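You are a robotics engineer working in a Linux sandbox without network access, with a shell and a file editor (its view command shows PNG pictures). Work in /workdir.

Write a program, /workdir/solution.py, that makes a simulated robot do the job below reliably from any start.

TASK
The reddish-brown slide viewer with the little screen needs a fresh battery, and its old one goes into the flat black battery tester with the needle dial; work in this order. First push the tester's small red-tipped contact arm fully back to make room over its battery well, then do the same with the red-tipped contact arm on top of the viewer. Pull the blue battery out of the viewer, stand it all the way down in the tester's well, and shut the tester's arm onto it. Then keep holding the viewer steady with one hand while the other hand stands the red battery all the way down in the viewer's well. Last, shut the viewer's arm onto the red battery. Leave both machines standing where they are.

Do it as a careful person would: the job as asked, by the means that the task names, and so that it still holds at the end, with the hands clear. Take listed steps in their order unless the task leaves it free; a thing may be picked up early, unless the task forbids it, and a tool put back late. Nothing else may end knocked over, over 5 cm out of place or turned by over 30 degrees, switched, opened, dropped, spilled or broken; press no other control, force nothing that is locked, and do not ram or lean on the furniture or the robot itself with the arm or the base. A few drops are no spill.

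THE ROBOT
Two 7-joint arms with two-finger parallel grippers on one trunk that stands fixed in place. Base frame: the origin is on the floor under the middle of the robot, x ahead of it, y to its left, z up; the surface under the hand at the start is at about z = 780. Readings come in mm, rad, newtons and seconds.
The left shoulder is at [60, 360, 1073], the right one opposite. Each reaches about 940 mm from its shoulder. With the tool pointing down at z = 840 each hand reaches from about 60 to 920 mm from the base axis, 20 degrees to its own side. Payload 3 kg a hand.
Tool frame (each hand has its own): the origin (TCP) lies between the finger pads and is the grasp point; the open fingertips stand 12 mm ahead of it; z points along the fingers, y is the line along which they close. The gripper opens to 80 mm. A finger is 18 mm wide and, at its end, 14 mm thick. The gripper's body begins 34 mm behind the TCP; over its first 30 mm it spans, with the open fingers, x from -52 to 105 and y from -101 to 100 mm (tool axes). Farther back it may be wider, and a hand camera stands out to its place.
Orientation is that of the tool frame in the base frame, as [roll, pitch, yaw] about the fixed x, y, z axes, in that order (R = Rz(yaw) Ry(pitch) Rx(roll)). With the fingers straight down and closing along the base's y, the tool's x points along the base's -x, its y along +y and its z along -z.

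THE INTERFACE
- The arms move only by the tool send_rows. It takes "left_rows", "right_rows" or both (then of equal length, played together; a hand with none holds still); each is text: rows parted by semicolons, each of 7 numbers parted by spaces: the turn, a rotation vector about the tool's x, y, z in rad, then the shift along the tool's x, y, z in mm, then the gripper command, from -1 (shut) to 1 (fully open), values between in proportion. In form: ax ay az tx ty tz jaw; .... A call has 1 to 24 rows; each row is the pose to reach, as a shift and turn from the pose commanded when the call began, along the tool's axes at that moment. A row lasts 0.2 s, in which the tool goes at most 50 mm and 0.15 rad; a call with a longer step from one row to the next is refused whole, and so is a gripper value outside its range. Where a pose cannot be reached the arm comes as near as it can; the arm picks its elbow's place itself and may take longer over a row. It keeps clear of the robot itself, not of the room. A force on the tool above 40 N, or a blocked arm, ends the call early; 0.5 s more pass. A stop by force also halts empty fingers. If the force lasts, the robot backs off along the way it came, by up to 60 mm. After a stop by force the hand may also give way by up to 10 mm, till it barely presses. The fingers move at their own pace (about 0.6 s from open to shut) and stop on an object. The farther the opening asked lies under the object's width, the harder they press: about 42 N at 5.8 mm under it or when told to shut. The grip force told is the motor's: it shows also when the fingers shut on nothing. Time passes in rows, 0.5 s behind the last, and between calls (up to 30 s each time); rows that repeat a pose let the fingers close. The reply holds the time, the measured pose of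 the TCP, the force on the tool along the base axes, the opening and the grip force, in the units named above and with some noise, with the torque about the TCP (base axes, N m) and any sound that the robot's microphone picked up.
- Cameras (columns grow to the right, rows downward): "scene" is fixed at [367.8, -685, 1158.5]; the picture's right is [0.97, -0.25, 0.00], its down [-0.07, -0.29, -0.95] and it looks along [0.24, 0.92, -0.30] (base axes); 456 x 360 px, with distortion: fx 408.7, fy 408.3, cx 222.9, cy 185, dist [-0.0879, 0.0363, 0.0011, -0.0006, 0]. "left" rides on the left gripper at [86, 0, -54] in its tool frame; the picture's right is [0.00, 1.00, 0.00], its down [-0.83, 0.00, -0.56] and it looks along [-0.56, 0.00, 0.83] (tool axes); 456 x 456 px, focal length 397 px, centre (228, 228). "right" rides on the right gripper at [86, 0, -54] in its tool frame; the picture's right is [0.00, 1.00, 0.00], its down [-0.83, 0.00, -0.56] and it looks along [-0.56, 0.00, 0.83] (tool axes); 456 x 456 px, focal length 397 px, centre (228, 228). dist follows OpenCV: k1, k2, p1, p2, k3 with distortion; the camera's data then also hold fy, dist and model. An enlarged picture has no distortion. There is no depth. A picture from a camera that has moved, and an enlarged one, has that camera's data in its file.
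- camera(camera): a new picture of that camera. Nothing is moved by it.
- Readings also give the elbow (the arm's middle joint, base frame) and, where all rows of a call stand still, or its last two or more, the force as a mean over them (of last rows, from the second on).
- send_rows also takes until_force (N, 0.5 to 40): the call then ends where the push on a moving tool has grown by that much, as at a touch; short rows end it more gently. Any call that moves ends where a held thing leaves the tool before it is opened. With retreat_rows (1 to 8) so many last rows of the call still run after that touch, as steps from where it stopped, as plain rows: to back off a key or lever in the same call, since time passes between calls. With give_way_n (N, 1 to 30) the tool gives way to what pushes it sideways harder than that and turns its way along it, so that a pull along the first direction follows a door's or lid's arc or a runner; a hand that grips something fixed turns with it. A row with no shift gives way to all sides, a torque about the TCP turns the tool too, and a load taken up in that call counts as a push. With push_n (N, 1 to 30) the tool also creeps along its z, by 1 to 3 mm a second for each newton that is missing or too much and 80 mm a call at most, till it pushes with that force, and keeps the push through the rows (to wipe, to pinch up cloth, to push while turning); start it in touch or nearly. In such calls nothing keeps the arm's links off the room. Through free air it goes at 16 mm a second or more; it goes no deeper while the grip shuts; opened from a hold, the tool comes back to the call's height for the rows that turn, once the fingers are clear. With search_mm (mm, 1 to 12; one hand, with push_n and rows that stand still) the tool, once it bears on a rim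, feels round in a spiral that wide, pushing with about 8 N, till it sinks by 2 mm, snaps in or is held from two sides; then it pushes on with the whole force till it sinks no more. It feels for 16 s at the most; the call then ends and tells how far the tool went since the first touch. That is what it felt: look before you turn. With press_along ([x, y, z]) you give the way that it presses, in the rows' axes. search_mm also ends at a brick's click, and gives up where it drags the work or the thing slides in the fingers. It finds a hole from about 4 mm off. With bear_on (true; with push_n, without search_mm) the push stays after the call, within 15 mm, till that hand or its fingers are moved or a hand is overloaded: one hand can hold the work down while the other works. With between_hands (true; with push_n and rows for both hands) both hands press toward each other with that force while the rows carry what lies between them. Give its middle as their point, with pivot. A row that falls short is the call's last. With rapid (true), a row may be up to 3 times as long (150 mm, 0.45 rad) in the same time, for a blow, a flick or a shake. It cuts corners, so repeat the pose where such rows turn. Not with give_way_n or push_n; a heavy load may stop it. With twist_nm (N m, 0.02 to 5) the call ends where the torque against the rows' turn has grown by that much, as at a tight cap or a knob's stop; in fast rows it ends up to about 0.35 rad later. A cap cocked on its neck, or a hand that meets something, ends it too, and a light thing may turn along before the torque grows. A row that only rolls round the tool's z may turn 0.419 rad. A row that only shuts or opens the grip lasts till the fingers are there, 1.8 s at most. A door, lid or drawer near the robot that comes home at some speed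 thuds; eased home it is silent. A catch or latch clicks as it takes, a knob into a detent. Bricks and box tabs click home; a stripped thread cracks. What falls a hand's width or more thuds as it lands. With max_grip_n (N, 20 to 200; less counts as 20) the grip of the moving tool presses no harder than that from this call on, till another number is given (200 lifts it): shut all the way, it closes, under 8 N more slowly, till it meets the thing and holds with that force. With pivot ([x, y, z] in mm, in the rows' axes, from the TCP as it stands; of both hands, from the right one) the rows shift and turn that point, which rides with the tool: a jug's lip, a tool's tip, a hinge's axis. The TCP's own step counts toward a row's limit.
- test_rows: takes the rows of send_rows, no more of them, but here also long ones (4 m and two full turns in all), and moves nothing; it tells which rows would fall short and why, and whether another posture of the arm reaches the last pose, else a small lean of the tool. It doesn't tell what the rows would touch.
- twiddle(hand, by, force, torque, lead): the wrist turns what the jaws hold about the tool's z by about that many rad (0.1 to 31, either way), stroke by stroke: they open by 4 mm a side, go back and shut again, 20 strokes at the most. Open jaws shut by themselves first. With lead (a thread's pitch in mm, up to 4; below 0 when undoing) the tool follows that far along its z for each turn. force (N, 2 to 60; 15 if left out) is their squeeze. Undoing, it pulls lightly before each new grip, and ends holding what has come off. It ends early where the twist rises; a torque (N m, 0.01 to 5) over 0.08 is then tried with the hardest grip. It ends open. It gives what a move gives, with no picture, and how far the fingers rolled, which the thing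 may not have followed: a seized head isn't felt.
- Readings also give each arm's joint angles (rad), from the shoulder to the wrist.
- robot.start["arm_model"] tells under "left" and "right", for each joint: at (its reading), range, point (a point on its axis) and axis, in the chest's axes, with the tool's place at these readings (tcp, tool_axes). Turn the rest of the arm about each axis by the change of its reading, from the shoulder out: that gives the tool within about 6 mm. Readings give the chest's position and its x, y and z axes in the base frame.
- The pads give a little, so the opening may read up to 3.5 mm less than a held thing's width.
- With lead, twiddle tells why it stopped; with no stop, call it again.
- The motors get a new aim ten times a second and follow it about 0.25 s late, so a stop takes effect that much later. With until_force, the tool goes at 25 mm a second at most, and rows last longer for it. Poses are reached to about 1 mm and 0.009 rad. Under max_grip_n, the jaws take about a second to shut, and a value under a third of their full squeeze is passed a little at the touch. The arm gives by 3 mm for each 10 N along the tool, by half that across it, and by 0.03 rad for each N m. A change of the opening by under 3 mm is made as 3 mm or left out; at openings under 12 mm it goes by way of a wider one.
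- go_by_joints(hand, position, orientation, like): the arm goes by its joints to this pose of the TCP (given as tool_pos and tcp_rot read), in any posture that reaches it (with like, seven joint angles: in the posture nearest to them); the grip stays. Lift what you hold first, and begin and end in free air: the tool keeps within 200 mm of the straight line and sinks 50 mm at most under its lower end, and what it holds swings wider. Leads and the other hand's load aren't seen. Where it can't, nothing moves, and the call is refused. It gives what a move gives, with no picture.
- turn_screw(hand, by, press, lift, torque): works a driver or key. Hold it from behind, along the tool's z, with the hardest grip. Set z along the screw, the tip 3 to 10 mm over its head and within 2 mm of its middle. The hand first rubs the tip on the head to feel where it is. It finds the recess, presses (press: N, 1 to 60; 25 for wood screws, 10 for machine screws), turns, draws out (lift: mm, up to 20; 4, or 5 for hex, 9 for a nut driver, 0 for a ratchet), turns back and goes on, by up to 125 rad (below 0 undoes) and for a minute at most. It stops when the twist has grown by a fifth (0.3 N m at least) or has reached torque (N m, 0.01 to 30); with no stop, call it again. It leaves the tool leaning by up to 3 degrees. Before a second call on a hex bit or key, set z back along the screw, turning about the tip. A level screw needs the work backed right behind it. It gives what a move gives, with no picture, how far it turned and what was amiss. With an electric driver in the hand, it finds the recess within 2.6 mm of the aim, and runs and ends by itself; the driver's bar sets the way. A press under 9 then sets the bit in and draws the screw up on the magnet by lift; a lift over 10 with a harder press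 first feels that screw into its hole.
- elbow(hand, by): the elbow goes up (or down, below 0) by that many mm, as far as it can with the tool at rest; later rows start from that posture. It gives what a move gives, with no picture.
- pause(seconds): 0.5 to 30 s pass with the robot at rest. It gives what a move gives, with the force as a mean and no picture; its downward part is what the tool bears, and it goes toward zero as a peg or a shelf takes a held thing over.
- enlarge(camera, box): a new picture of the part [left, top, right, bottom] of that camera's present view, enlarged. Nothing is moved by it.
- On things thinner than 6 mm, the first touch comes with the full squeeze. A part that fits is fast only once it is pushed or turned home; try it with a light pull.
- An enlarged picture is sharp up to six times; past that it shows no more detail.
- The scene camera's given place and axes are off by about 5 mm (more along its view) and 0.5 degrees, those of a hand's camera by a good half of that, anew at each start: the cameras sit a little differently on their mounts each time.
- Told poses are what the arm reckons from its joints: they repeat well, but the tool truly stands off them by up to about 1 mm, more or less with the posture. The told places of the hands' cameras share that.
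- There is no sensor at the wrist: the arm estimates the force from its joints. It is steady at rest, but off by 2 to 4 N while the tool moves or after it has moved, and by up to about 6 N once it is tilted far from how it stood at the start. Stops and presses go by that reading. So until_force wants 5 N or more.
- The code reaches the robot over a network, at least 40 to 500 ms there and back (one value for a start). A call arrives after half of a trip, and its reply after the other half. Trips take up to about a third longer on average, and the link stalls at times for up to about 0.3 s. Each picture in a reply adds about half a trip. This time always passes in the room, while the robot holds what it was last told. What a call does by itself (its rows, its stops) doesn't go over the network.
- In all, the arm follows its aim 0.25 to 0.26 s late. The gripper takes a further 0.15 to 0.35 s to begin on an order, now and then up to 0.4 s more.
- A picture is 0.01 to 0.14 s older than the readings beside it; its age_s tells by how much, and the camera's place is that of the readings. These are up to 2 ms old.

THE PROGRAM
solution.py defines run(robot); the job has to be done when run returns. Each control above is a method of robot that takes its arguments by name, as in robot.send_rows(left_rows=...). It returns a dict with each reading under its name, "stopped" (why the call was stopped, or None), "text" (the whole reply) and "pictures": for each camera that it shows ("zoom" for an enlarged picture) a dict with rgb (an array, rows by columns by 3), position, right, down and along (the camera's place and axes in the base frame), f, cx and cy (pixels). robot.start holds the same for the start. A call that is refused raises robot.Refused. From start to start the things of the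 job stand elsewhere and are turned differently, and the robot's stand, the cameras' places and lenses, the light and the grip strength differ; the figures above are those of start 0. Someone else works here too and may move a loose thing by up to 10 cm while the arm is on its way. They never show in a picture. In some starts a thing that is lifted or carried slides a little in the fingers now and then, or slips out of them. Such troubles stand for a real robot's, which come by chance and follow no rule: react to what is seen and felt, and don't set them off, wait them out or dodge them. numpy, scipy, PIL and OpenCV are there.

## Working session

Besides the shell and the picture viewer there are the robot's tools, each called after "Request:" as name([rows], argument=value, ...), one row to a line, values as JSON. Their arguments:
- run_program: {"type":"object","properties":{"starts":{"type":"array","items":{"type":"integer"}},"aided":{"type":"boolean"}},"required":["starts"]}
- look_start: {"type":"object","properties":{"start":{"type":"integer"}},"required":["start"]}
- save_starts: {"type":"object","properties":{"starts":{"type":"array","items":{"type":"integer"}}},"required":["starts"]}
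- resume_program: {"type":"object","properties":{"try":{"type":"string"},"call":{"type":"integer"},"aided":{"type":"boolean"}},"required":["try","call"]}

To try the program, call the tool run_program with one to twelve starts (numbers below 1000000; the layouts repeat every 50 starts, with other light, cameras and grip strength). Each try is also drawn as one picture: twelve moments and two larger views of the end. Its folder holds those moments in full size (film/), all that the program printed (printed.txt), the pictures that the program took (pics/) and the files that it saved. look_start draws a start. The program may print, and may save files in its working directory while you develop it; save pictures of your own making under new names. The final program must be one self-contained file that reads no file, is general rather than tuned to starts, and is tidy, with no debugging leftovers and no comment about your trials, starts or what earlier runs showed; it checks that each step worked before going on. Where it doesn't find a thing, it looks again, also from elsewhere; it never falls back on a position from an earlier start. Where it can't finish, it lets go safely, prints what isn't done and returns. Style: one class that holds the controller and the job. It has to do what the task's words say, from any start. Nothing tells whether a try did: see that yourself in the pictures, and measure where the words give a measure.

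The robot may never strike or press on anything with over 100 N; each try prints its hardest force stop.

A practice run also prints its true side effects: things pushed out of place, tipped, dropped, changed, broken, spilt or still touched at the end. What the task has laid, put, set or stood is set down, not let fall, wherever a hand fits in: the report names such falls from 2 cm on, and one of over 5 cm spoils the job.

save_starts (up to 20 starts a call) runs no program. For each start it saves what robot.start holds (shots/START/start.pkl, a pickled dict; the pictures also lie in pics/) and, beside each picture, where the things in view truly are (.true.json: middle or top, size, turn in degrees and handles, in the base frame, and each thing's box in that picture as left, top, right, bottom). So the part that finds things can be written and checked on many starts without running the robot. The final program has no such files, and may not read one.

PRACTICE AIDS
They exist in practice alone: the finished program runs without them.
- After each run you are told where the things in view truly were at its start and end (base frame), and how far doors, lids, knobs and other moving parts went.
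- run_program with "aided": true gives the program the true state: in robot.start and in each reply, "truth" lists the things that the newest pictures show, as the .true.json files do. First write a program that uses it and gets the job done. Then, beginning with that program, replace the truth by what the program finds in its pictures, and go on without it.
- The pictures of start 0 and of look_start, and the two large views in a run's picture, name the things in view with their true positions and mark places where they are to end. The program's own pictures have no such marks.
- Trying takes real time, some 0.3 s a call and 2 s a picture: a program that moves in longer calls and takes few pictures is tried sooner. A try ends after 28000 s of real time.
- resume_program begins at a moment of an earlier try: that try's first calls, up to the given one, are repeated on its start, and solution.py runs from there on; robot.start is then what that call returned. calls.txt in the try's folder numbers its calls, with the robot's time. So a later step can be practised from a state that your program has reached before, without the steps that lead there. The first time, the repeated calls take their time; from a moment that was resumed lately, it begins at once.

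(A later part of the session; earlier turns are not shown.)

Request:
run_program(starts=[701,703,708,712,715,719,722,727,733,738,744,749], aided=false)

```text
start 701: the program ran to its end; ended at 275 s after 153 calls; force stops 0; side effects: none; picture: runs/048_start701/film.png
truly, at the start (base frame, mm): tester contact arm middle [577.0, 140.0, 846.0], turned to -0.0 degrees (shut 0.0, open 100.0); viewer contact arm middle [437.0, -305.0, 877.0], turned to 1.8 degrees (shut 0.0, open 100.0); battery middle [440.0, -312.0, 850.0], turned 25.0 degrees; tester well top [585.0, 140.0, 795.0], turned -90.0 degrees; slide viewer middle [470.0, -279.0, 827.0], turned -155.0 degrees; battery middle [530.0, -10.0, 805.0], turned 102.0 degrees; viewer battery well top [440.0, -312.0, 825.0], turned -155.0 degrees; viewer switch middle [412.0, -249.0, 816.0], turned to 0.0 degrees (shut 0.0, open 60.0); test key middle [560.0, 202.0, 824.0], slid to -0.0 (shut 0.0, open 4.0); battery tester middle [580.0, 180.0, 812.0], turned -90.0 degrees; rechargeable battery middle [800.0, -385.0, 805.0], turned -180.0 degrees; battery middle [800.0, -430.0, 805.0], turned -157.0 degrees; rechargeable battery middle [800.0, -340.0, 805.0], turned -71.0 degrees; coin saucer middle [770.0, -560.0, 789.0], turned 90.0 degrees; old statement middle [722.0, 160.0, 780.0], turned -92.0 degrees; staple strip middle [865.0, -300.0, 783.0], turned -76.0 degrees
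truly, at the end (base frame, mm): tester contact arm middle [579.0, 141.0, 847.0], turned to 1.6 degrees (shut 0.0, open 100.0); viewer contact arm middle [437.0, -306.0, 877.0], turned to 1.6 degrees (shut 0.0, open 100.0); battery middle [587.0, 141.0, 820.0], turned 64.0 degrees; tester well top [587.0, 141.0, 795.0], turned -89.0 degrees; slide viewer middle [470.0, -279.0, 827.0], turned -155.0 degrees; battery middle [439.0, -313.0, 850.0], turned -112.0 degrees; viewer battery well top [440.0, -312.0, 825.0], turned -155.0 degrees; viewer switch middle [412.0, -249.0, 816.0], turned to 0.0 degrees (shut 0.0, open 60.0); stamp pad middle [550.0, 550.0, 787.0], turned 90.0 degrees; test key middle [561.0, 203.0, 824.0], slid to -0.0 (shut 0.0, open 4.0); battery tester middle [581.0, 181.0, 812.0], turned -89.0 degrees
truly, parts that move: tester contact arm turns from 0 (shut) to 100 (open) degrees: -0 at the start, -0 to 100 on the way, 1.6 at the end; viewer contact arm turns from 0 (shut) to 100 (open) degrees: 1.8 at the start, 1.3 to 100 on the way, 1.6 at the end; viewer switch turns from 0 (shut) to 60 (open) degrees: 0 at the start, 0 to 0 on the way, 0 at the end; test key slides from 0 (shut) to 4 (open) mm: -0 at the start, -0 to -0 on the way, -0 at the end; sorting table left drawer slides from 0 (shut) to 288 (open) mm: 0 at the start, 0 to 0 on the way, 0 at the end; tare key slides from 0 (shut) to 4 (open) mm: -0 at the start, -0 to -0 on the way, -0 at the end; sorting table middle drawer slides from 0 (shut) to 288 (open) mm: 0 at the start, 0 to 0 on the way, 0 at the end

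start 703: the program ran to its end; ended at 253 s after 131 calls; force stops 0; side effects: none; picture: runs/048_start703/film.png
truly, at the start (base frame, mm): tester contact arm middle [577.0, 140.0, 846.0], turned to -0.0 degrees (shut 0.0, open 100.0); viewer contact arm middle [621.0, -169.0, 877.0], turned to 1.8 degrees (shut 0.0, open 100.0); battery middle [621.0, -176.0, 850.0], turned 0.0 degrees; tester well top [585.0, 140.0, 795.0], turned -90.0 degrees; slide viewer middle [662.0, -159.0, 827.0], turned 180.0 degrees; battery middle [626.0, -23.0, 805.0], turned 22.0 degrees; viewer battery well top [621.0, -176.0, 825.0], turned 180.0 degrees; test key middle [560.0, 202.0, 824.0], slid to -0.0 (shut 0.0, open 4.0); battery tester middle [580.0, 180.0, 812.0], turned -90.0 degrees; old statement middle [722.0, 160.0, 780.0], turned -92.0 degrees; viewer switch middle [623.0, -108.0, 816.0], turned to 0.0 degrees (shut 0.0, open 60.0); book plate middle [722.0, 335.0, 780.0], turned -88.0 degrees; rechargeable battery middle [800.0, -340.0, 805.0], turned -71.0 degrees
truly, at the end (base frame, mm): tester contact arm middle [578.0, 140.0, 847.0], turned to 1.6 degrees (shut 0.0, open 100.0); viewer contact arm middle [621.0, -170.0, 877.0], turned to 1.4 degrees (shut 0.0, open 100.0); battery middle [586.0, 139.0, 820.0], turned 89.0 degrees; tester well top [586.0, 140.0, 795.0], turned -90.0 degrees; slide viewer middle [662.0, -160.0, 827.0], turned 180.0 degrees; battery middle [621.0, -178.0, 850.0], turned 25.0 degrees; viewer battery well top [621.0, -178.0, 825.0], turned 180.0 degrees; stamp pad middle [550.0, 550.0, 787.0], turned 90.0 degrees; test key middle [560.0, 202.0, 824.0], slid to -0.0 (shut 0.0, open 4.0); tare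 key middle [702.0, 486.0, 805.0], slid to -0.0 (shut 0.0, open 4.0); battery tester middle [581.0, 180.0, 812.0], turned -90.0 degrees
truly, parts that move: tester contact arm turns from 0 (shut) to 100 (open) degrees: -0 at the start, -0 to 100 on the way, 1.6 at the end; viewer contact arm turns from 0 (shut) to 100 (open) degrees: 1.8 at the start, 1.3 to 100 on the way, 1.4 at the end; test key slides from 0 (shut) to 4 (open) mm: -0 at the start, -0 to -0 on the way, -0 at the end; viewer switch turns from 0 (shut) to 60 (open) degrees: 0 at the start, 0 to 0 on the way, 0 at the end; tare key slides from 0 (shut) to 4 (open) mm: -0 at the start, -0 to -0 on the way, -0 at the end

start 708: the program ran to its end; ended at 236 s after 135 calls; force stops 0; side effects: none; picture: runs/048_start708/film.png
truly, at the start (base frame, mm): tester contact arm middle [577.0, 190.0, 846.0], turned to -0.0 degrees (shut 0.0, open 100.0); viewer contact arm middle [665.0, -13.0, 877.0], turned to 1.8 degrees (shut 0.0, open 100.0); battery middle [669.0, -20.0, 850.0], turned 27.0 degrees; tester well top [585.0, 190.0, 795.0], turned -90.0 degrees; slide viewer middle [698.0, 14.0, 827.0], turned -153.0 degrees; battery middle [442.0, 263.0, 805.0], turned -177.0 degrees; viewer battery well top [669.0, -20.0, 825.0], turned -153.0 degrees; viewer switch middle [640.0, 42.0, 816.0], turned to 0.0 degrees (shut 0.0, open 60.0); test key middle [560.0, 252.0, 824.0], slid to -0.0 (shut 0.0, open 4.0); battery tester middle [580.0, 230.0, 812.0], turned -90.0 degrees; rechargeable battery middle [800.0, -290.0, 805.0], turned -71.0 degrees; rechargeable battery middle [800.0, -335.0, 805.0], turned -180.0 degrees; rubber stamp middle [875.0, -70.0, 819.0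], turned -90.0 degrees; staple strip middle [865.0, -180.0, 783.0], turned -90.0 degrees; staple strip middle [865.0, -215.0, 783.0], turned -83.0 degrees; staple strip middle [865.0, -250.0, 783.0], turned -76.0 degrees
truly, at the end (base frame, mm): tester contact arm middle [578.0, 193.0, 847.0], turned to 1.4 degrees (shut 0.0, open 100.0); viewer contact arm middle [668.0, -13.0, 877.0], turned to 1.4 degrees (shut 0.0, open 100.0); battery middle [585.0, 193.0, 820.0], turned 83.0 degrees; tester well top [585.0, 193.0, 795.0], turned -90.0 degrees; slide viewer middle [700.0, 15.0, 827.0], turned -153.0 degrees; battery middle [670.0, -19.0, 850.0], turned -82.0 degrees; viewer battery well top [671.0, -19.0, 825.0], turned -153.0 degrees; stamp pad middle [550.0, 600.0, 787.0], turned 90.0 degrees; test key middle [561.0, 255.0, 824.0], slid to -0.0 (shut 0.0, open 4.0); battery tester middle [581.0, 233.0, 812.0], turned -90.0 degrees; tare key middle [702.0, 536.0, 805.0], slid to -0.0 (shut 0.0, open 4.0)
truly, parts that move: tester contact arm turns from 0 (shut) to 100 (open) degrees: -0 at the start, -0 to 100 on the way, 1.4 at the end; viewer contact arm turns from 0 (shut) to 100 (open) degrees: 1.8 at the start, 1.2 to 100 on the way, 1.4 at the end; viewer switch turns from 0 (shut) to 60 (open) degrees: 0 at the start, 0 to 0 on the way, 0 at the end; test key slides from 0 (shut) to 4 (open) mm: -0 at the start, -0 to -0 on the way, -0 at the end; tare key slides from 0 (shut) to 4 (open) mm: -0 at the start, -0 to -0 on the way, -0 at the end; sorting table left drawer slides from 0 (shut) to 288 (open) mm: 0 at the start, 0 to 0 on the way, 0 at the end

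start 712: the program ran to its end; ended at 276 s after 144 calls; force stops 0; side effects: none; picture: runs/048_start712/film.png
truly, at the start (base frame, mm): tester contact arm middle [577.0, 240.0, 846.0], turned to -0.0 degrees (shut 0.0, open 100.0); viewer contact arm middle [683.0, -168.0, 877.0], turned to 1.8 degrees (shut 0.0, open 100.0); battery middle [679.0, -162.0, 850.0], turned -145.0 degrees; tester well top [585.0, 240.0, 795.0], turned -90.0 degrees; slide viewer middle [655.0, -200.0, 827.0], turned 35.0 degrees; battery middle [684.0, 126.0, 805.0], turned -61.0 degrees; viewer battery well top [678.0, -162.0, 825.0], turned 35.0 degrees; test key middle [560.0, 302.0, 824.0], slid to -0.0 (shut 0.0, open 4.0); battery tester middle [580.0, 280.0, 812.0], turned -90.0 degrees; viewer switch middle [716.0, -219.0, 816.0], turned to 0.0 degrees (shut 0.0, open 60.0); rechargeable battery middle [800.0, -285.0, 805.0], turned -180.0 degrees; rechargeable battery middle [800.0, -240.0, 805.0], turned -71.0 degrees; old statement middle [722.0, 260.0, 780.0], turned -92.0 degrees; battery middle [800.0, -330.0, 805.0], turned -157.0 degrees; book plate middle [722.0, 435.0, 780.0], turned -88.0 degrees; coin saucer middle [770.0, -460.0, 789.0], turned 90.0 degrees
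truly, at the end (base frame, mm): tester contact arm middle [579.0, 240.0, 847.0], turned to 1.7 degrees (shut 0.0, open 100.0); viewer contact arm middle [681.0, -165.0, 877.0], turned to 1.5 degrees (shut 0.0, open 100.0); battery middle [587.0, 240.0, 820.0], turned 65.0 degrees; tester well top [586.0, 240.0, 795.0], turned -90.0 degrees; slide viewer middle [654.0, -198.0, 827.0], turned 37.0 degrees; battery middle [676.0, -162.0, 850.0], turned 28.0 degrees; viewer battery well top [677.0, -159.0, 825.0], turned 37.0 degrees; test key middle [561.0, 302.0, 824.0], slid to -0.0 (shut 0.0, open 4.0); battery tester middle [581.0, 280.0, 812.0], turned -90.0 degrees
truly, parts that move: tester contact arm turns from 0 (shut) to 100 (open) degrees: -0 at the start, -0 to 100 on the way, 1.7 at the end; viewer contact arm turns from 0 (shut) to 100 (open) degrees: 1.8 at the start, 1.2 to 100 on the way, 1.5 at the end; test key slides from 0 (shut) to 4 (open) mm: -0 at the start, -0 to -0 on the way, -0 at the end; viewer switch turns from 0 (shut) to 60 (open) degrees: 0 at the start, 0 to 0 on the way, 0 at the end; tare key slides from 0 (shut) to 4 (open) mm: -0 at the start, -0 to -0 on the way, -0 at the end; seal press lever turns from 0 (shut) to 36 (open) degrees: -0 at the start, -0 to -0 on the way, -0 at the end; sorting table left drawer slides from 0 (shut) to 288 (open) mm: 0 at the start, 0 to 0 on the way, 0 at the end

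start 715: the program ran to its end; ended at 231 s after 136 calls; force stops 0; side effects: none; picture: runs/048_start715/film.png
truly, at the start (base frame, mm): tester contact arm middle [577.0, 140.0, 846.0], turned to -0.0 degrees (shut 0.0, open 100.0); viewer contact arm middle [705.0, -306.0, 877.0], turned to 1.8 degrees (shut 0.0, open 100.0); battery middle [705.0, -299.0, 850.0], turned -177.0 degrees; tester well top [585.0, 140.0, 795.0], turned -90.0 degrees; slide viewer middle [665.0, -318.0, 827.0], turned 3.0 degrees; battery middle [627.0, -88.0, 805.0], turned -10.0 degrees; viewer battery well top [705.0, -299.0, 825.0], turned 3.0 degrees; test key middle [560.0, 202.0, 824.0], slid to -0.0 (shut 0.0, open 4.0); battery tester middle [580.0, 180.0, 812.0], turned -90.0 degrees; old statement middle [722.0, 160.0, 780.0], turned -92.0 degrees; viewer switch middle [706.0, -368.0, 816.0], turned to 0.0 degrees (shut 0.0, open 60.0); book plate middle [722.0, 335.0, 780.0], turned -88.0 degrees; seed envelope middle [850.0, 160.0, 780.0], turned -89.0 degrees; rechargeable battery middle [800.0, -340.0, 805.0], turned -71.0 degrees; rechargeable battery middle [800.0, -385.0, 805.0], turned -180.0 degrees; battery middle [800.0, -430.0, 805.0], turned -157.0 degrees
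truly, at the end (base frame, mm): tester contact arm middle [579.0, 140.0, 847.0], turned to 1.4 degrees (shut 0.0, open 100.0); viewer contact arm middle [707.0, -302.0, 877.0], turned to 1.4 degrees (shut 0.0, open 100.0); battery middle [586.0, 141.0, 820.0], turned 74.0 degrees; tester well top [586.0, 140.0, 795.0], turned -90.0 degrees; slide viewer middle [667.0, -315.0, 827.0], turned 5.0 degrees; battery middle [705.0, -294.0, 850.0], turned -106.0 degrees; viewer battery well top [706.0, -295.0, 825.0], turned 5.0 degrees; stamp pad middle [550.0, 550.0, 787.0], turned 90.0 degrees; test key middle [560.0, 202.0, 824.0], slid to -0.0 (shut 0.0, open 4.0); viewer switch middle [710.0, -363.0, 816.0], turned to 0.0 degrees (shut 0.0, open 60.0); battery tester middle [581.0, 180.0, 812.0], turned -90.0 degrees
truly, parts that move: tester contact arm turns from 0 (shut) to 100 (open) degrees: -0 at the start, -0 to 100 on the way, 1.4 at the end; viewer contact arm turns from 0 (shut) to 100 (open) degrees: 1.8 at the start, 1.2 to 100 on the way, 1.4 at the end; test key slides from 0 (shut) to 4 (open) mm: -0 at the start, -0 to -0 on the way, -0 at the end; viewer switch turns from 0 (shut) to 60 (open) degrees: 0 at the start, 0 to 0 on the way, 0 at the end; tare key slides from 0 (shut) to 4 (open) mm: -0 at the start, -0 to -0 on the way, -0 at the end; seal press lever turns from 0 (shut) to 36 (open) degrees: -0 at the start, -0 to -0 on the way, -0 at the end; number wheel turns from 0 (shut) to 270 (open) degrees: 0 at the start, 0 to 0 on the way, 0 at the end

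start 719: the program ran to its end; ended at 234 s after 136 calls; force stops 0; side effects: none; picture: runs/048_start719/film.png
truly, at the start (base frame, mm): tester contact arm middle [577.0, 140.0, 846.0], turned to -0.0 degrees (shut 0.0, open 100.0); viewer contact arm middle [802.0, -140.0, 877.0], turned to 1.8 degrees (shut 0.0, open 100.0); battery middle [809.0, -139.0, 850.0], turned 97.0 degrees; tester well top [585.0, 140.0, 795.0], turned -90.0 degrees; slide viewer middle [787.0, -100.0, 827.0], turned -83.0 degrees; battery middle [484.0, 183.0, 805.0], turned -19.0 degrees; viewer battery well top [809.0, -139.0, 825.0], turned -83.0 degrees; test key middle [560.0, 202.0, 824.0], slid to -0.0 (shut 0.0, open 4.0); battery tester middle [580.0, 180.0, 812.0], turned -90.0 degrees; viewer switch middle [741.0, -145.0, 816.0], turned to 0.0 degrees (shut 0.0, open 60.0); rechargeable battery middle [800.0, -340.0, 805.0], turned -71.0 degrees; old statement middle [722.0, 160.0, 780.0], turned -92.0 degrees; rechargeable battery middle [800.0, -385.0, 805.0], turned -180.0 degrees; rubber stamp middle [875.0, -120.0, 819.0], turned -90.0 degrees; staple strip middle [865.0, -230.0, 783.0], turned -90.0 degrees; staple strip middle [865.0, -265.0, 783.0], turned -83.0 degrees
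truly, at the end (base frame, mm): tester contact arm middle [577.0, 143.0, 847.0], turned to 1.5 degrees (shut 0.0, open 100.0); viewer contact arm middle [802.0, -136.0, 877.0], turned to 1.4 degrees (shut 0.0, open 100.0); battery middle [586.0, 144.0, 820.0], turned 88.0 degrees; tester well top [584.0, 143.0, 795.0], turned -91.0 degrees; slide viewer middle [787.0, -97.0, 827.0], turned -83.0 degrees; battery middle [810.0, -135.0, 850.0], turned -77.0 degrees; viewer battery well top [809.0, -135.0, 825.0], turned -83.0 degrees; stamp pad middle [550.0, 550.0, 787.0], turned 90.0 degrees; test key middle [560.0, 205.0, 824.0], slid to -0.0 (shut 0.0, open 4.0); tare key middle [702.0, 486.0, 805.0], slid to -0.0 (shut 0.0, open 4.0); battery tester middle [580.0, 183.0, 812.0], turned -91.0 degrees
truly, parts that move: tester contact arm turns from 0 (shut) to 100 (open) degrees: -0 at the start, -0 to 100 on the way, 1.5 at the end; viewer contact arm turns from 0 (shut) to 100 (open) degrees: 1.8 at the start, 1.3 to 100 on the way, 1.4 at the end; test key slides from 0 (shut) to 4 (open) mm: -0 at the start, -0 to -0 on the way, -0 at the end; viewer switch turns from 0 (shut) to 60 (open) degrees: 0 at the start, 0 to 0 on the way, 0 at the end; tare key slides from 0 (shut) to 4 (open) mm: -0 at the start, -0 to -0 on the way, -0 at the end; desk stapler lever turns from 0 (shut) to 36 (open) degrees: -0 at the start, -0 to -0 on the way, -0 at the end; staple hatch turns from 0 (shut) to 100 (open) degrees: -0 at the start, -0 to -0 on the way, -0 at the end; seal press lever turns from 0 (shut) to 36 (open) degrees: -0 at the start, -0 to -0 on the way, -0 at the end

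start 722: the program ran to its end; ended at 323 s after 165 calls; force stops 0; side effects: none; picture: runs/048_start722/film.png
truly, at the start (base frame, mm): tester contact arm middle [577.0, 140.0, 846.0], turned to -0.0 degrees (shut 0.0, open 100.0); viewer contact arm middle [719.0, -138.0, 877.0], turned to 1.8 degrees (shut 0.0, open 100.0); battery middle [711.0, -140.0, 850.0], turned -76.0 degrees; tester well top [585.0, 140.0, 795.0], turned -90.0 degrees; slide viewer middle [739.0, -176.0, 827.0], turned 104.0 degrees; battery middle [630.0, 63.0, 805.0], turned 3.0 degrees; viewer battery well top [711.0, -140.0, 825.0], turned 104.0 degrees; test key middle [560.0, 202.0, 824.0], slid to -0.0 (shut 0.0, open 4.0); battery tester middle [580.0, 180.0, 812.0], turned -90.0 degrees; book plate middle [722.0, 335.0, 780.0], turned -88.0 degrees; old statement middle [722.0, 160.0, 780.0], turned -92.0 degrees; record card middle [850.0, 335.0, 780.0], turned -90.0 degrees; seed envelope middle [850.0, 160.0, 780.0], turned -89.0 degrees; sorting table left drawer middle [611.0, 307.0, 683.0], slid to 0.0 (shut 0.0, open 288.0); stamp pad middle [550.0, 550.0, 787.0], turned 90.0 degrees; letter scale middle [770.0, 530.0, 794.0], turned -95.0 degrees
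truly, at the end (base frame, mm): tester contact arm middle [580.0, 141.0, 847.0], turned to 1.6 degrees (shut 0.0, open 100.0); viewer contact arm middle [718.0, -138.0, 877.0], turned to 1.5 degrees (shut 0.0, open 100.0); battery middle [587.0, 141.0, 820.0], turned 66.0 degrees; tester well top [587.0, 141.0, 795.0], turned -89.0 degrees; slide viewer middle [738.0, -175.0, 827.0], turned 105.0 degrees; battery middle [712.0, -140.0, 850.0], turned 105.0 degrees; viewer battery well top [711.0, -140.0, 825.0], turned 105.0 degrees; stamp pad middle [550.0, 550.0, 787.0], turned 90.0 degrees; test key middle [561.0, 203.0, 824.0], slid to -0.0 (shut 0.0, open 4.0); battery tester middle [581.0, 181.0, 812.0], turned -89.0 degrees
truly, parts that move: tester contact arm turns from 0 (shut) to 100 (open) degrees: -0 at the start, -0 to 100 on the way, 1.6 at the end; viewer contact arm turns from 0 (shut) to 100 (open) degrees: 1.8 at the start, 1.1 to 100 on the way, 1.5 at the end; test key slides from 0 (shut) to 4 (open) mm: -0 at the start, -0 to -0 on the way, -0 at the end; sorting table left drawer slides from 0 (shut) to 288 (open) mm: 0 at the start, 0 to 0 on the way, 0 at the end; viewer switch turns from 0 (shut) to 60 (open) degrees: 0 at the start, 0 to 0 on the way, 0 at the end; tare key slides from 0 (shut) to 4 (open) mm: -0 at the start, -0 to -0 on the way, -0 at the end; sorting table middle drawer slides from 0 (shut) to 288 (open) mm: 0 at the start, 0 to 0 on the way, 0 at the end; desk stapler lever turns from 0 (shut) to 36 (open) degrees: -0 at the start, -0 to -0 on the way, -0 at the end

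start 727: the program ran to its end; ended at 261 s after 132 calls; force stops 0; side effects: none; picture: runs/048_start727/film.png
truly, at the start (base frame, mm): tester contact arm middle [577.0, 90.0, 846.0], turned to -0.0 degrees (shut 0.0, open 100.0); viewer contact arm middle [586.0, -265.0, 877.0], turned to 1.8 degrees (shut 0.0, open 100.0); battery middle [586.0, -273.0, 850.0], turned 0.0 degrees; tester well top [585.0, 90.0, 795.0], turned -90.0 degrees; slide viewer middle [627.0, -256.0, 827.0], turned 180.0 degrees; battery middle [431.0, 189.0, 805.0], turned -149.0 degrees; viewer battery well top [586.0, -273.0, 825.0], turned 180.0 degrees; viewer switch middle [588.0, -204.0, 816.0], turned to 0.0 degrees (shut 0.0, open 60.0); test key middle [560.0, 152.0, 824.0], slid to -0.0 (shut 0.0, open 4.0); battery tester middle [580.0, 130.0, 812.0], turned -90.0 degrees; rechargeable battery middle [800.0, -390.0, 805.0], turned -71.0 degrees; book plate middle [722.0, 285.0, 780.0], turned -88.0 degrees; old statement middle [722.0, 110.0, 780.0], turned -92.0 degrees; rechargeable battery middle [800.0, -435.0, 805.0], turned -180.0 degrees; battery middle [800.0, -480.0, 805.0], turned -157.0 degrees; tare key middle [702.0, 436.0, 805.0], slid to -0.0 (shut 0.0, open 4.0)
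truly, at the end (base frame, mm): tester contact arm middle [579.0, 90.0, 847.0], turned to 1.4 degrees (shut 0.0, open 100.0); viewer contact arm middle [587.0, -267.0, 877.0], turned to 1.4 degrees (shut 0.0, open 100.0); battery middle [587.0, 90.0, 820.0], turned 84.0 degrees; tester well top [586.0, 90.0, 795.0], turned -89.0 degrees; slide viewer middle [628.0, -256.0, 827.0], turned -180.0 degrees; battery middle [587.0, -274.0, 850.0], turned -34.0 degrees; viewer battery well top [587.0, -274.0, 825.0], turned -180.0 degrees; tare key middle [702.0, 436.0, 805.0], slid to -0.0 (shut 0.0, open 4.0); viewer switch middle [588.0, -205.0, 816.0], turned to 0.0 degrees (shut 0.0, open 60.0); test key middle [561.0, 152.0, 824.0], slid to -0.0 (shut 0.0, open 4.0)
truly, parts that move: tester contact arm turns from 0 (shut) to 100 (open) degrees: -0 at the start, -0 to 100 on the way, 1.4 at the end; viewer contact arm turns from 0 (shut) to 100 (open) degrees: 1.8 at the start, 1.2 to 100 on the way, 1.4 at the end; viewer switch turns from 0 (shut) to 60 (open) degrees: 0 at the start, 0 to 0 on the way, 0 at the end; test key slides from 0 (shut) to 4 (open) mm: -0 at the start, -0 to -0 on the way, -0 at the end; tare key slides from 0 (shut) to 4 (open) mm: -0 at the start, -0 to -0 on the way, -0 at the end; sorting table left drawer slides from 0 (shut) to 288 (open) mm: 0 at the start, 0 to 0 on the way, 0 at the end

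start 733: the program ran to its end; ended at 382 s after 174 calls; force stops 0; side effects: none; picture: runs/048_start733/film.png
truly, at the start (base frame, mm): tester contact arm middle [577.0, 140.0, 846.0], turned to -0.0 degrees (shut 0.0, open 100.0); viewer contact arm middle [719.0, -219.0, 877.0], turned to 1.8 degrees (shut 0.0, open 100.0); battery middle [718.0, -212.0, 850.0], turned -165.0 degrees; tester well top [585.0, 140.0, 795.0], turned -90.0 degrees; slide viewer middle [682.0, -239.0, 827.0], turned 15.0 degrees; battery middle [474.0, -38.0, 805.0], turned 167.0 degrees; viewer battery well top [718.0, -212.0, 825.0], turned 15.0 degrees; test key middle [560.0, 202.0, 824.0], slid to -0.0 (shut 0.0, open 4.0); battery tester middle [580.0, 180.0, 812.0], turned -90.0 degrees; viewer switch middle [733.0, -279.0, 816.0], turned to 0.0 degrees (shut 0.0, open 60.0); old statement middle [722.0, 160.0, 780.0], turned -92.0 degrees; rechargeable battery middle [800.0, -340.0, 805.0], turned -71.0 degrees; rechargeable battery middle [800.0, -385.0, 805.0], turned -180.0 degrees; battery middle [800.0, -430.0, 805.0], turned -157.0 degrees; book plate middle [722.0, 335.0, 780.0], turned -88.0 degrees; coin saucer middle [770.0, -560.0, 789.0], turned 90.0 degrees
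truly, at the end (base frame, mm): tester contact arm middle [579.0, 141.0, 847.0], turned to 1.5 degrees (shut 0.0, open 100.0); viewer contact arm middle [720.0, -217.0, 877.0], turned to 1.8 degrees (shut 0.0, open 100.0); battery middle [587.0, 141.0, 820.0], turned -67.0 degrees; tester well top [587.0, 141.0, 795.0], turned -89.0 degrees; slide viewer middle [683.0, -238.0, 827.0], turned 16.0 degrees; battery middle [717.0, -209.0, 850.0], turned 90.0 degrees; viewer battery well top [718.0, -210.0, 825.0], turned 16.0 degrees; test key middle [561.0, 203.0, 824.0], slid to -0.0 (shut 0.0, open 4.0); battery tester middle [581.0, 181.0, 812.0], turned -89.0 degrees
truly, parts that move: tester contact arm turns from 0 (shut) to 100 (open) degrees: -0 at the start, -0 to 100 on the way, 1.5 at the end; viewer contact arm turns from 0 (shut) to 100 (open) degrees: 1.8 at the start, 1.1 to 100 on the way, 1.8 at the end; test key slides from 0 (shut) to 4 (open) mm: -0 at the start, -0 to -0 on the way, -0 at the end; viewer switch turns from 0 (shut) to 60 (open) degrees: 0 at the start, 0 to 0 on the way, 0 at the end; tare key slides from 0 (shut) to 4 (open) mm: -0 at the start, -0 to -0 on the way, -0 at the end; number wheel turns from 0 (shut) to 270 (open) degrees: 0 at the start, 0 to 0 on the way, 0 at the end; seal press lever turns from 0 (shut) to 36 (open) degrees: -0 at the start, -0 to -0 on the way, -0 at the end; sorting table left drawer slides from 0 (shut) to 288 (open) mm: 0 at the start, 0 to 0 on the way, 0 at the end

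start 738: the program ran to its end; ended at 266 s after 144 calls; force stops 0; side effects: none; picture: runs/048_start738/film.png
truly, at the start (base frame, mm): tester contact arm middle [577.0, 90.0, 846.0], turned to -0.0 degrees (shut 0.0, open 100.0); viewer contact arm middle [611.0, -125.0, 877.0], turned to 1.8 degrees (shut 0.0, open 100.0); battery middle [608.0, -131.0, 850.0], turned -26.0 degrees; tester well top [585.0, 90.0, 795.0], turned -90.0 degrees; slide viewer middle [652.0, -134.0, 827.0], turned 154.0 degrees; battery middle [470.0, -117.0, 805.0], turned -22.0 degrees; viewer battery well top [608.0, -132.0, 825.0], turned 154.0 degrees; test key middle [560.0, 152.0, 824.0], slid to -0.0 (shut 0.0, open 4.0); battery tester middle [580.0, 130.0, 812.0], turned -90.0 degrees; viewer switch middle [639.0, -70.0, 816.0], turned to 0.0 degrees (shut 0.0, open 60.0); old statement middle [722.0, 110.0, 780.0], turned -92.0 degrees; book plate middle [722.0, 285.0, 780.0], turned -88.0 degrees; seed envelope middle [850.0, 110.0, 780.0], turned -89.0 degrees
truly, at the end (base frame, mm): tester contact arm middle [578.0, 93.0, 847.0], turned to 1.3 degrees (shut 0.0, open 100.0); viewer contact arm middle [612.0, -127.0, 877.0], turned to 1.4 degrees (shut 0.0, open 100.0); battery middle [585.0, 92.0, 820.0], turned 75.0 degrees; tester well top [585.0, 93.0, 795.0], turned -90.0 degrees; slide viewer middle [654.0, -135.0, 827.0], turned 155.0 degrees; battery middle [610.0, -134.0, 850.0], turned 58.0 degrees; viewer battery well top [609.0, -134.0, 825.0], turned 155.0 degrees; stamp pad middle [550.0, 500.0, 787.0], turned 90.0 degrees
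truly, parts that move: tester contact arm turns from 0 (shut) to 100 (open) degrees: -0 at the start, -0 to 100 on the way, 1.3 at the end; viewer contact arm turns from 0 (shut) to 100 (open) degrees: 1.8 at the start, 1 to 100 on the way, 1.4 at the end; test key slides from 0 (shut) to 4 (open) mm: -0 at the start, -0 to -0 on the way, -0 at the end; viewer switch turns from 0 (shut) to 60 (open) degrees: 0 at the start, 0 to 0 on the way, 0 at the end; tare key slides from 0 (shut) to 4 (open) mm: -0 at the start, -0 to -0 on the way, -0 at the end

start 744: the program ran to its end; ended at 350 s after 183 calls; force stops 0; side effects: filed stamp was pushed out of place; picture: runs/048_start744/film.png
truly, at the start (base frame, mm): tester contact arm middle [577.0, 90.0, 846.0], turned to -0.0 degrees (shut 0.0, open 100.0); viewer contact arm middle [506.0, -169.0, 877.0], turned to 1.8 degrees (shut 0.0, open 100.0); battery middle [514.0, -168.0, 850.0], turned 99.0 degrees; tester well top [585.0, 90.0, 795.0], turned -90.0 degrees; slide viewer middle [490.0, -130.0, 827.0], turned -81.0 degrees; battery middle [622.0, -189.0, 805.0], turned -36.0 degrees; viewer battery well top [514.0, -168.0, 825.0], turned -81.0 degrees; test key middle [560.0, 152.0, 824.0], slid to -0.0 (shut 0.0, open 4.0); battery tester middle [580.0, 130.0, 812.0], turned -90.0 degrees; viewer switch middle [445.0, -177.0, 816.0], turned to 0.0 degrees (shut 0.0, open 60.0); book plate middle [722.0, 285.0, 780.0], turned -88.0 degrees; old statement middle [722.0, 110.0, 780.0], turned -92.0 degrees; rechargeable battery middle [800.0, -390.0, 805.0], turned -71.0 degrees; tare key middle [702.0, 436.0, 805.0], slid to -0.0 (shut 0.0, open 4.0); rechargeable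 battery middle [800.0, -435.0, 805.0], turned -180.0 degrees; battery middle [800.0, -480.0, 805.0], turned -157.0 degrees
truly, at the end (base frame, mm): tester contact arm middle [578.0, 91.0, 847.0], turned to 1.6 degrees (shut 0.0, open 100.0); viewer contact arm middle [492.0, -173.0, 877.0], turned to 1.5 degrees (shut 0.0, open 100.0); battery middle [585.0, 91.0, 820.0], turned 73.0 degrees; tester well top [585.0, 91.0, 795.0], turned -90.0 degrees; slide viewer middle [483.0, -132.0, 827.0], turned -91.0 degrees; battery middle [499.0, -173.0, 850.0], turned 17.0 degrees; viewer battery well top [499.0, -174.0, 825.0], turned -91.0 degrees; viewer switch middle [430.0, -170.0, 816.0], turned to 0.0 degrees (shut 0.0, open 60.0)
truly, parts that move: tester contact arm turns from 0 (shut) to 100 (open) degrees: -0 at the start, -0 to 100 on the way, 1.6 at the end; viewer contact arm turns from 0 (shut) to 100 (open) degrees: 1.8 at the start, 1.1 to 100 on the way, 1.5 at the end; test key slides from 0 (shut) to 4 (open) mm: -0 at the start, -0 to -0 on the way, -0 at the end; viewer switch turns from 0 (shut) to 60 (open) degrees: 0 at the start, 0 to 0 on the way, 0 at the end; tare key slides from 0 (shut) to 4 (open) mm: -0 at the start, -0 to -0 on the way, -0 at the end; seal press lever turns from 0 (shut) to 36 (open) degrees: -0 at the start, -0 to -0 on the way, -0 at the end; desk stapler lever turns from 0 (shut) to 36 (open) degrees: -0 at the start, -0 to -0 on the way, -0 at the end; number wheel turns from 0 (shut) to 270 (open) degrees: 0 at the start, 0 to 0 on the way, 0 at the end

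start 749: the program ran to its end; ended at 269 s after 140 calls; force stops 0; side effects: none; picture: runs/048_start749/film.png
truly, at the start (base frame, mm): tester contact arm middle [577.0, 140.0, 846.0], turned to -0.0 degrees (shut 0.0, open 100.0); viewer contact arm middle [666.0, -189.0, 877.0], turned to 1.8 degrees (shut 0.0, open 100.0); battery middle [673.0, -187.0, 850.0], turned 109.0 degrees; tester well top [585.0, 140.0, 795.0], turned -90.0 degrees; slide viewer middle [643.0, -154.0, 827.0], turned -71.0 degrees; battery middle [493.0, 254.0, 805.0], turned 138.0 degrees; viewer battery well top [673.0, -187.0, 825.0], turned -71.0 degrees; test key middle [560.0, 202.0, 824.0], slid to -0.0 (shut 0.0, open 4.0); battery tester middle [580.0, 180.0, 812.0], turned -90.0 degrees; viewer switch middle [607.0, -207.0, 816.0], turned to 0.0 degrees (shut 0.0, open 60.0); old statement middle [722.0, 160.0, 780.0], turned -92.0 degrees; book plate middle [722.0, 335.0, 780.0], turned -88.0 degrees; seed envelope middle [850.0, 160.0, 780.0], turned -89.0 degrees; rechargeable battery middle [800.0, -340.0, 805.0], turned -71.0 degrees
truly, at the end (base frame, mm): tester contact arm middle [577.0, 141.0, 847.0], turned to 1.4 degrees (shut 0.0, open 100.0); viewer contact arm middle [665.0, -187.0, 877.0], turned to 1.7 degrees (shut 0.0, open 100.0); battery middle [585.0, 142.0, 820.0], turned 80.0 degrees; tester well top [585.0, 141.0, 795.0], turned -90.0 degrees; slide viewer middle [642.0, -152.0, 827.0], turned -71.0 degrees; battery middle [673.0, -185.0, 850.0], turned 63.0 degrees; viewer battery well top [672.0, -185.0, 825.0], turned -71.0 degrees; test key middle [560.0, 203.0, 824.0], slid to -0.0 (shut 0.0, open 4.0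); viewer switch middle [606.0, -205.0, 816.0], turned to 0.0 degrees (shut 0.0, open 60.0); battery tester middle [580.0, 181.0, 812.0], turned -90.0 degrees
truly, parts that move: tester contact arm turns from 0 (shut) to 100 (open) degrees: -0 at the start, -0 to 100 on the way, 1.4 at the end; viewer contact arm turns from 0 (shut) to 100 (open) degrees: 1.8 at the start, 1.3 to 100 on the way, 1.7 at the end; test key slides from 0 (shut) to 4 (open) mm: -0 at the start, -0 to -0 on the way, -0 at the end; viewer switch turns from 0 (shut) to 60 (open) degrees: 0 at the start, 0 to 0 on the way, 0 at the end; tare key slides from 0 (shut) to 4 (open) mm: -0 at the start, -0 to -0 on the way, -0 at the end; coin counter switch slides from 0 (shut) to 25 (open) mm: 0 at the start, 0 to 0 on the way, 0 at the end
```

```bash
cd /workdir; for d in runs/048_start*; do echo -n "${d##*start}: "; awk '{c=$4; printf "%s", (c=="camera"?"C":(c=="send_rows"?"r":"g"))}' $d/calls.txt; echo; cat $d/printed.txt; done; ls runs/048_start744 runs/048_start744/pics | head -120 | tr '\n' ' '; cat dev/sheet2.py; head -5 runs/048_start744/calls.txt | cut -c1-300
```

```text
701: CCgCCggCgCgCgggCgCgCgCrgCrrrrgCrrrCrgCrrrggggCrrrCrgggCrrrrgggCrrrrrggggCrCrrrCrggggCrrrgCrrrCrggCrggCrCrCgCrCrCrrrggggCrrrCrCrrrCrrgggggCrrrgCrrrCrggCgg
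703: CCCggCgCgCgggCgCgCgCrgCrrrrgCrrrCrggCrrrggggCrrrCrggggggCrrrrgCrrrrrgggCrCrrrCggCrrrrggCrrrCrgCrgCrCrCrrrgggCrrrCrCrrrCrgCrrrCrggCg
708: CCCCgCgCggCgCgCgggCgCgCgCrgCrrrrgCrrrCrggggCrrrgCrrrCrggCrrrrgggCrrrrrgggCrCrrrCgggCrrrrggCrrrCrgCrggCrCrCrrrgggCrrrCrCrrrCrgCrrrCrggCg
712: CCCggCgCgCgggCgCgCgCrgCrrrrgCrrrCrgggggCrrrgCrrrCrggCrrrrrggggggCrCrrrCgggCrrrrggCrrrCrggCrgCrCrCrrrrCCrgCrCrCrrrgggggCrrrCrCrrrCrgCrrrCrgggCgg
715: CCCCgCggCgCgCgggCgCgCgCrgCrrrrgCrrrCrgggggCrrrgCrrrCrgggCrrrrgCrrrrrgggggCrCrrrCggCrrrrgCrrrCrgCrgCrCrCrrrgggggCrrrCrCrrrCrgCrrrCrgggCgg
719: CCCCgCgCggCgCgCgggCgCgCgCrgCrrrrgCrrrCrgggCrrrgCrrrCrggggCrrrrgggCrrrrrggggCrCrrrCggCrrrrgCrrrCrgCrggCrCrCrrrgggCrrrCrCrrrCrggCrrrCrgCgg
722: CCCCgCggCgCgCgggCgCgCgCrgCrrrrgCrrrCrgggCrrrggCrrrCrgggggCrrrrggCrrrrrggggggCrCrrrCggCrrrrggCrrrCrgCrgCrCrCgCrCrCrrrggggCrrrggCrCrCrCrCrCrrrCrrggggggCrrrgCrrrCrggCgg
727: CCgCgCCggCgCgCgggCgCgCgCrgCrrrrgCrrrCrggCrrrgggCrrrCrggggCrrrrgCrrrrrgggCrCrrrCggCrrrrgCrrrCrgCrggCrCrCrrrggCrrrCrCrrrCrggCrrrCrggCg
733: CCCCgCggCgCgCgggCgCgCgCrgCrrrrgCrrrCrggggCrrrgCrrrCrgCrrrrrggggggCCrggCrrggCrCrrrggCrrrCggCgCgCrgCrCrCrrrgggCrCrrrCrggCrrrrgCrrrCrgCrgCrCrCrrrgggggCrrrCrCrrrCrgCrrrCrggCgggCg
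738: CCCCggCgCgCgggCgCgCgCrgCrrrrgCrrrCrggCrrrggggCrrrCrgCrrrrggCrrrrrggCrCrrrCrggggCrrrgggCrrrCrgCrggggCrCrCrggCrCrCrrrgggrgCrrrCrCrrrCrggCrrrCrggCg
744: CCgCCCgCgCgCggCgCgCgggCgCgCgCrgCrrrrgCrrrCrggggCrrrgCrrrCrgCrrrrgggCrrrrrgggggCrCrrrCggCrrrrgCrrrCrgCrgCrCrCrrrggggCCgCgCgCgCrgCrCrrrgggCrrrCgCCCgCrgCrCrCrrrgggCrrrCrCrrrCrggCrrrCrgg
749: CCCCgCgCggCgCgCgggCgCgCgCrgCrrrrgCrrrCrgggCrrrgCrrrCrggggCrrrrgggCrrrrrggggCrCrrrCggCrrrrggCrrrCrgCrggCrCrCrrrggggCrrrgCrCrrrCrggCrrrCrgCgg
runs/048_start744: calls.txt film film.png pics printed.txt solution.py  runs/048_start744/pics: 000_left.json 000_left.png 000_right.json 000_right.png 000_scene.json 000_scene.png 001_left.json 001_left.png 002_right.json 002_right.png 005_right.json 005_right.png 006_left.json 006_left.png 007_right.json 007_right.png 010_right.json 010_right.png 013_left.json 013_left.png 015_right.json 015_right.png 019_left.json 019_left.png 022_left.json 022_left.png 024_left.json 024_left.png 030_right.json 030_right.png 032_right.json 032_right.png 035_right.json 035_right.png 037_right.json 037_right.png 041_left.json 041_left.png 049_right.json 049_right.png 054_right.json 054_right.png 061_left.json 061_left.png 068_right.json 068_right.png 073_right.json 073_right.png 077_left.json 077_left.png 087_right.json 087_right.png 100_right.json 100_right.png 102_right.json 102_right.png 107_right.json 107_right.png 111_left.json 111_left.png 118_right.json 118_right.png 123_right.json 123_right.png 126_right.json 126_right.png 130_right.json 130_right.png 132_right.json 132_right.png 134_right.json 134_right.png 144_left.json 144_left.png 145_right.json 145_right.png 147_right.json 147_right.png 150_right.json 150_right.png 152_right.json 152_right.png 154_right.json 154_right.png 158_right.json 158_right.png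 160_right.json 160_right.png 169_right.json 169_right.png 173_right.json 173_right.png 176_right.json 176_right.png 177_left.json 177_left.png 178_right.json 178_right.png 180_right.json 180_right.png 183_right.json 183_right.png 186_right.json 186_right.png 188_right.json 188_right.png 196_left.json 196_left.png 200_right.json 200_right.png 202_right.json import sys,glob,os
from PIL import Image,ImageDraw
run,out,size,a,b=sys.argv[1],sys.argv[2],int(sys.argv[3]),int(sys.argv[4]),int(sys.argv[5])
F=sorted(glob.glob(f'{run}/pics/*.png'))[a:b or None]
cols=max(1,1500//size);im=Image.new('RGB',(cols*size,-(-len(F)//cols)*size))
for i,f in enumerate(F):
    p=Image.open(f).convert('RGB').resize((size,size),Image.LANCZOS)
    ImageDraw.Draw(p).text((4,4),os.path.basename(f),fill='yellow');im.paste(p,(i%cols*size,i//cols*size))
im.save(out)
1 0.1 s camera
2 2.1 s camera
3 7.3 s go_by_joints
4 7.5 s camera
5 8.7 s camera
```

View /workdir/runs/048_start744/film.png

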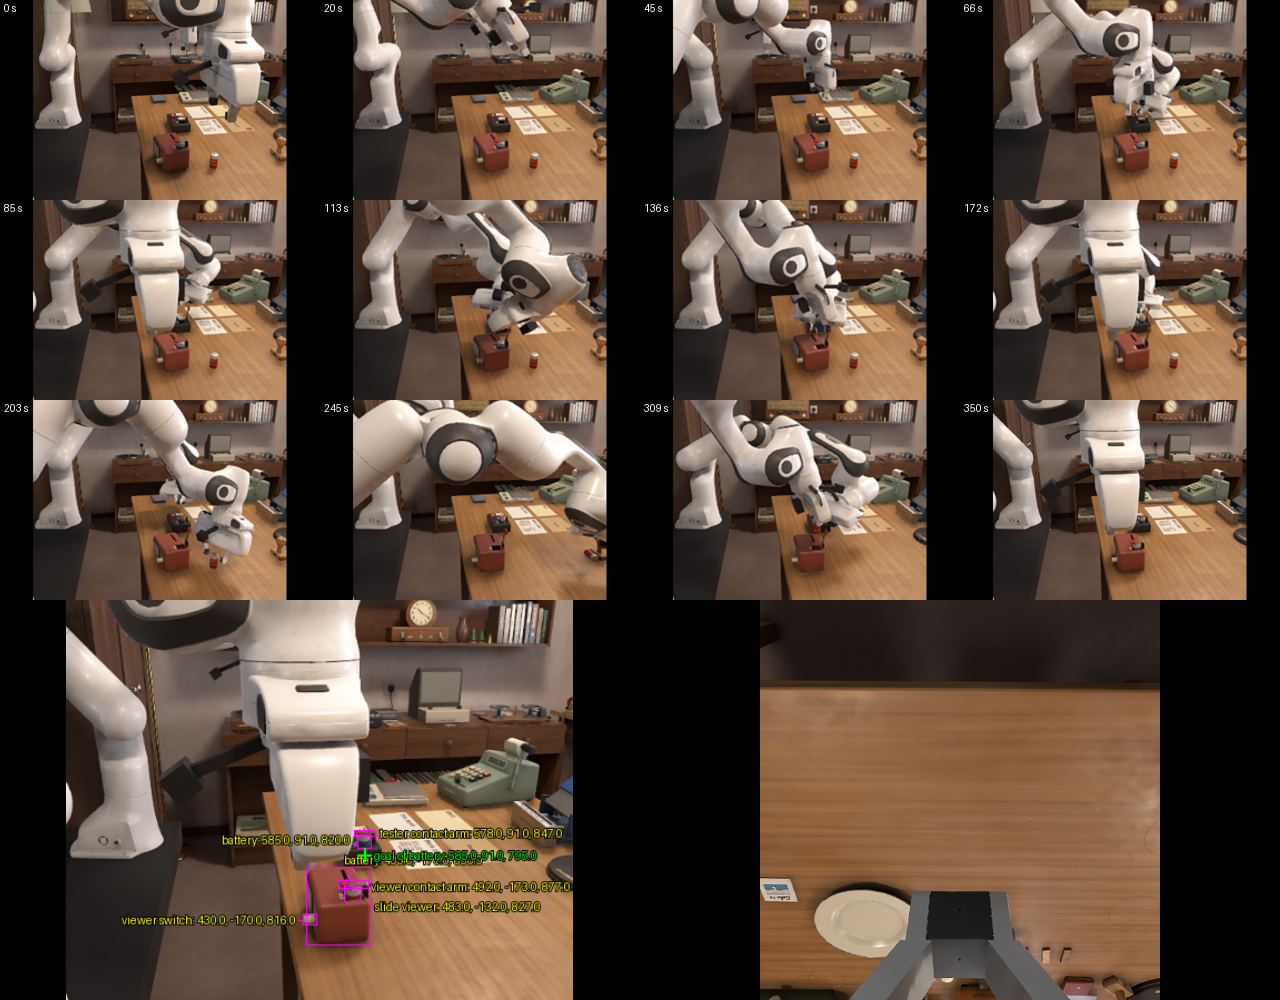

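```bash
cd /workdir; python3 dev/sheet2.py runs/048_start744 /tmp/a.png 300 32 57; sed -n 105,160p runs/048_start744/calls.txt | tr '\n' ';'
```

```text
105 199.6 s send_rows;106 199.8 s camera;107 202.1 s send_rows;108 202.3 s camera;109 203.5 s send_rows;110 205.6 s send_rows;111 207.7 s send_rows;112 209.0 s go_by_joints;113 211.8 s go_by_joints;114 215.0 s go_by_joints;115 218.1 s go_by_joints;116 218.3 s camera;117 220.1 s camera;118 224.4 s go_by_joints;119 224.6 s camera;120 228.7 s go_by_joints;121 228.9 s camera;122 234.1 s go_by_joints;123 234.4 s camera;124 235.9 s go_by_joints;125 236.2 s camera;126 239.3 s send_rows;127 245.5 s go_by_joints;128 245.7 s camera;129 249.0 s send_rows;130 249.2 s camera;131 251.8 s send_rows;132 253.9 s send_rows;133 256.0 s send_rows;134 257.3 s go_by_joints;135 261.6 s go_by_joints;136 265.4 s go_by_joints;137 265.6 s camera;138 271.2 s send_rows;139 272.6 s send_rows;140 274.5 s send_rows;141 274.7 s camera;142 277.0 s go_by_joints;143 277.3 s camera;144 277.6 s camera;145 279.0 s camera;146 282.5 s go_by_joints;147 282.8 s camera;148 284.9 s send_rows;149 288.6 s go_by_joints;150 288.8 s camera;151 291.9 s send_rows;152 292.2 s camera;153 294.5 s send_rows;154 294.7 s camera;155 295.8 s send_rows;156 297.4 s send_rows;157 299.6 s send_rows;158 304.2 s go_by_joints;159 305.3 s go_by_joints;160 309.0 s go_by_joints;
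```

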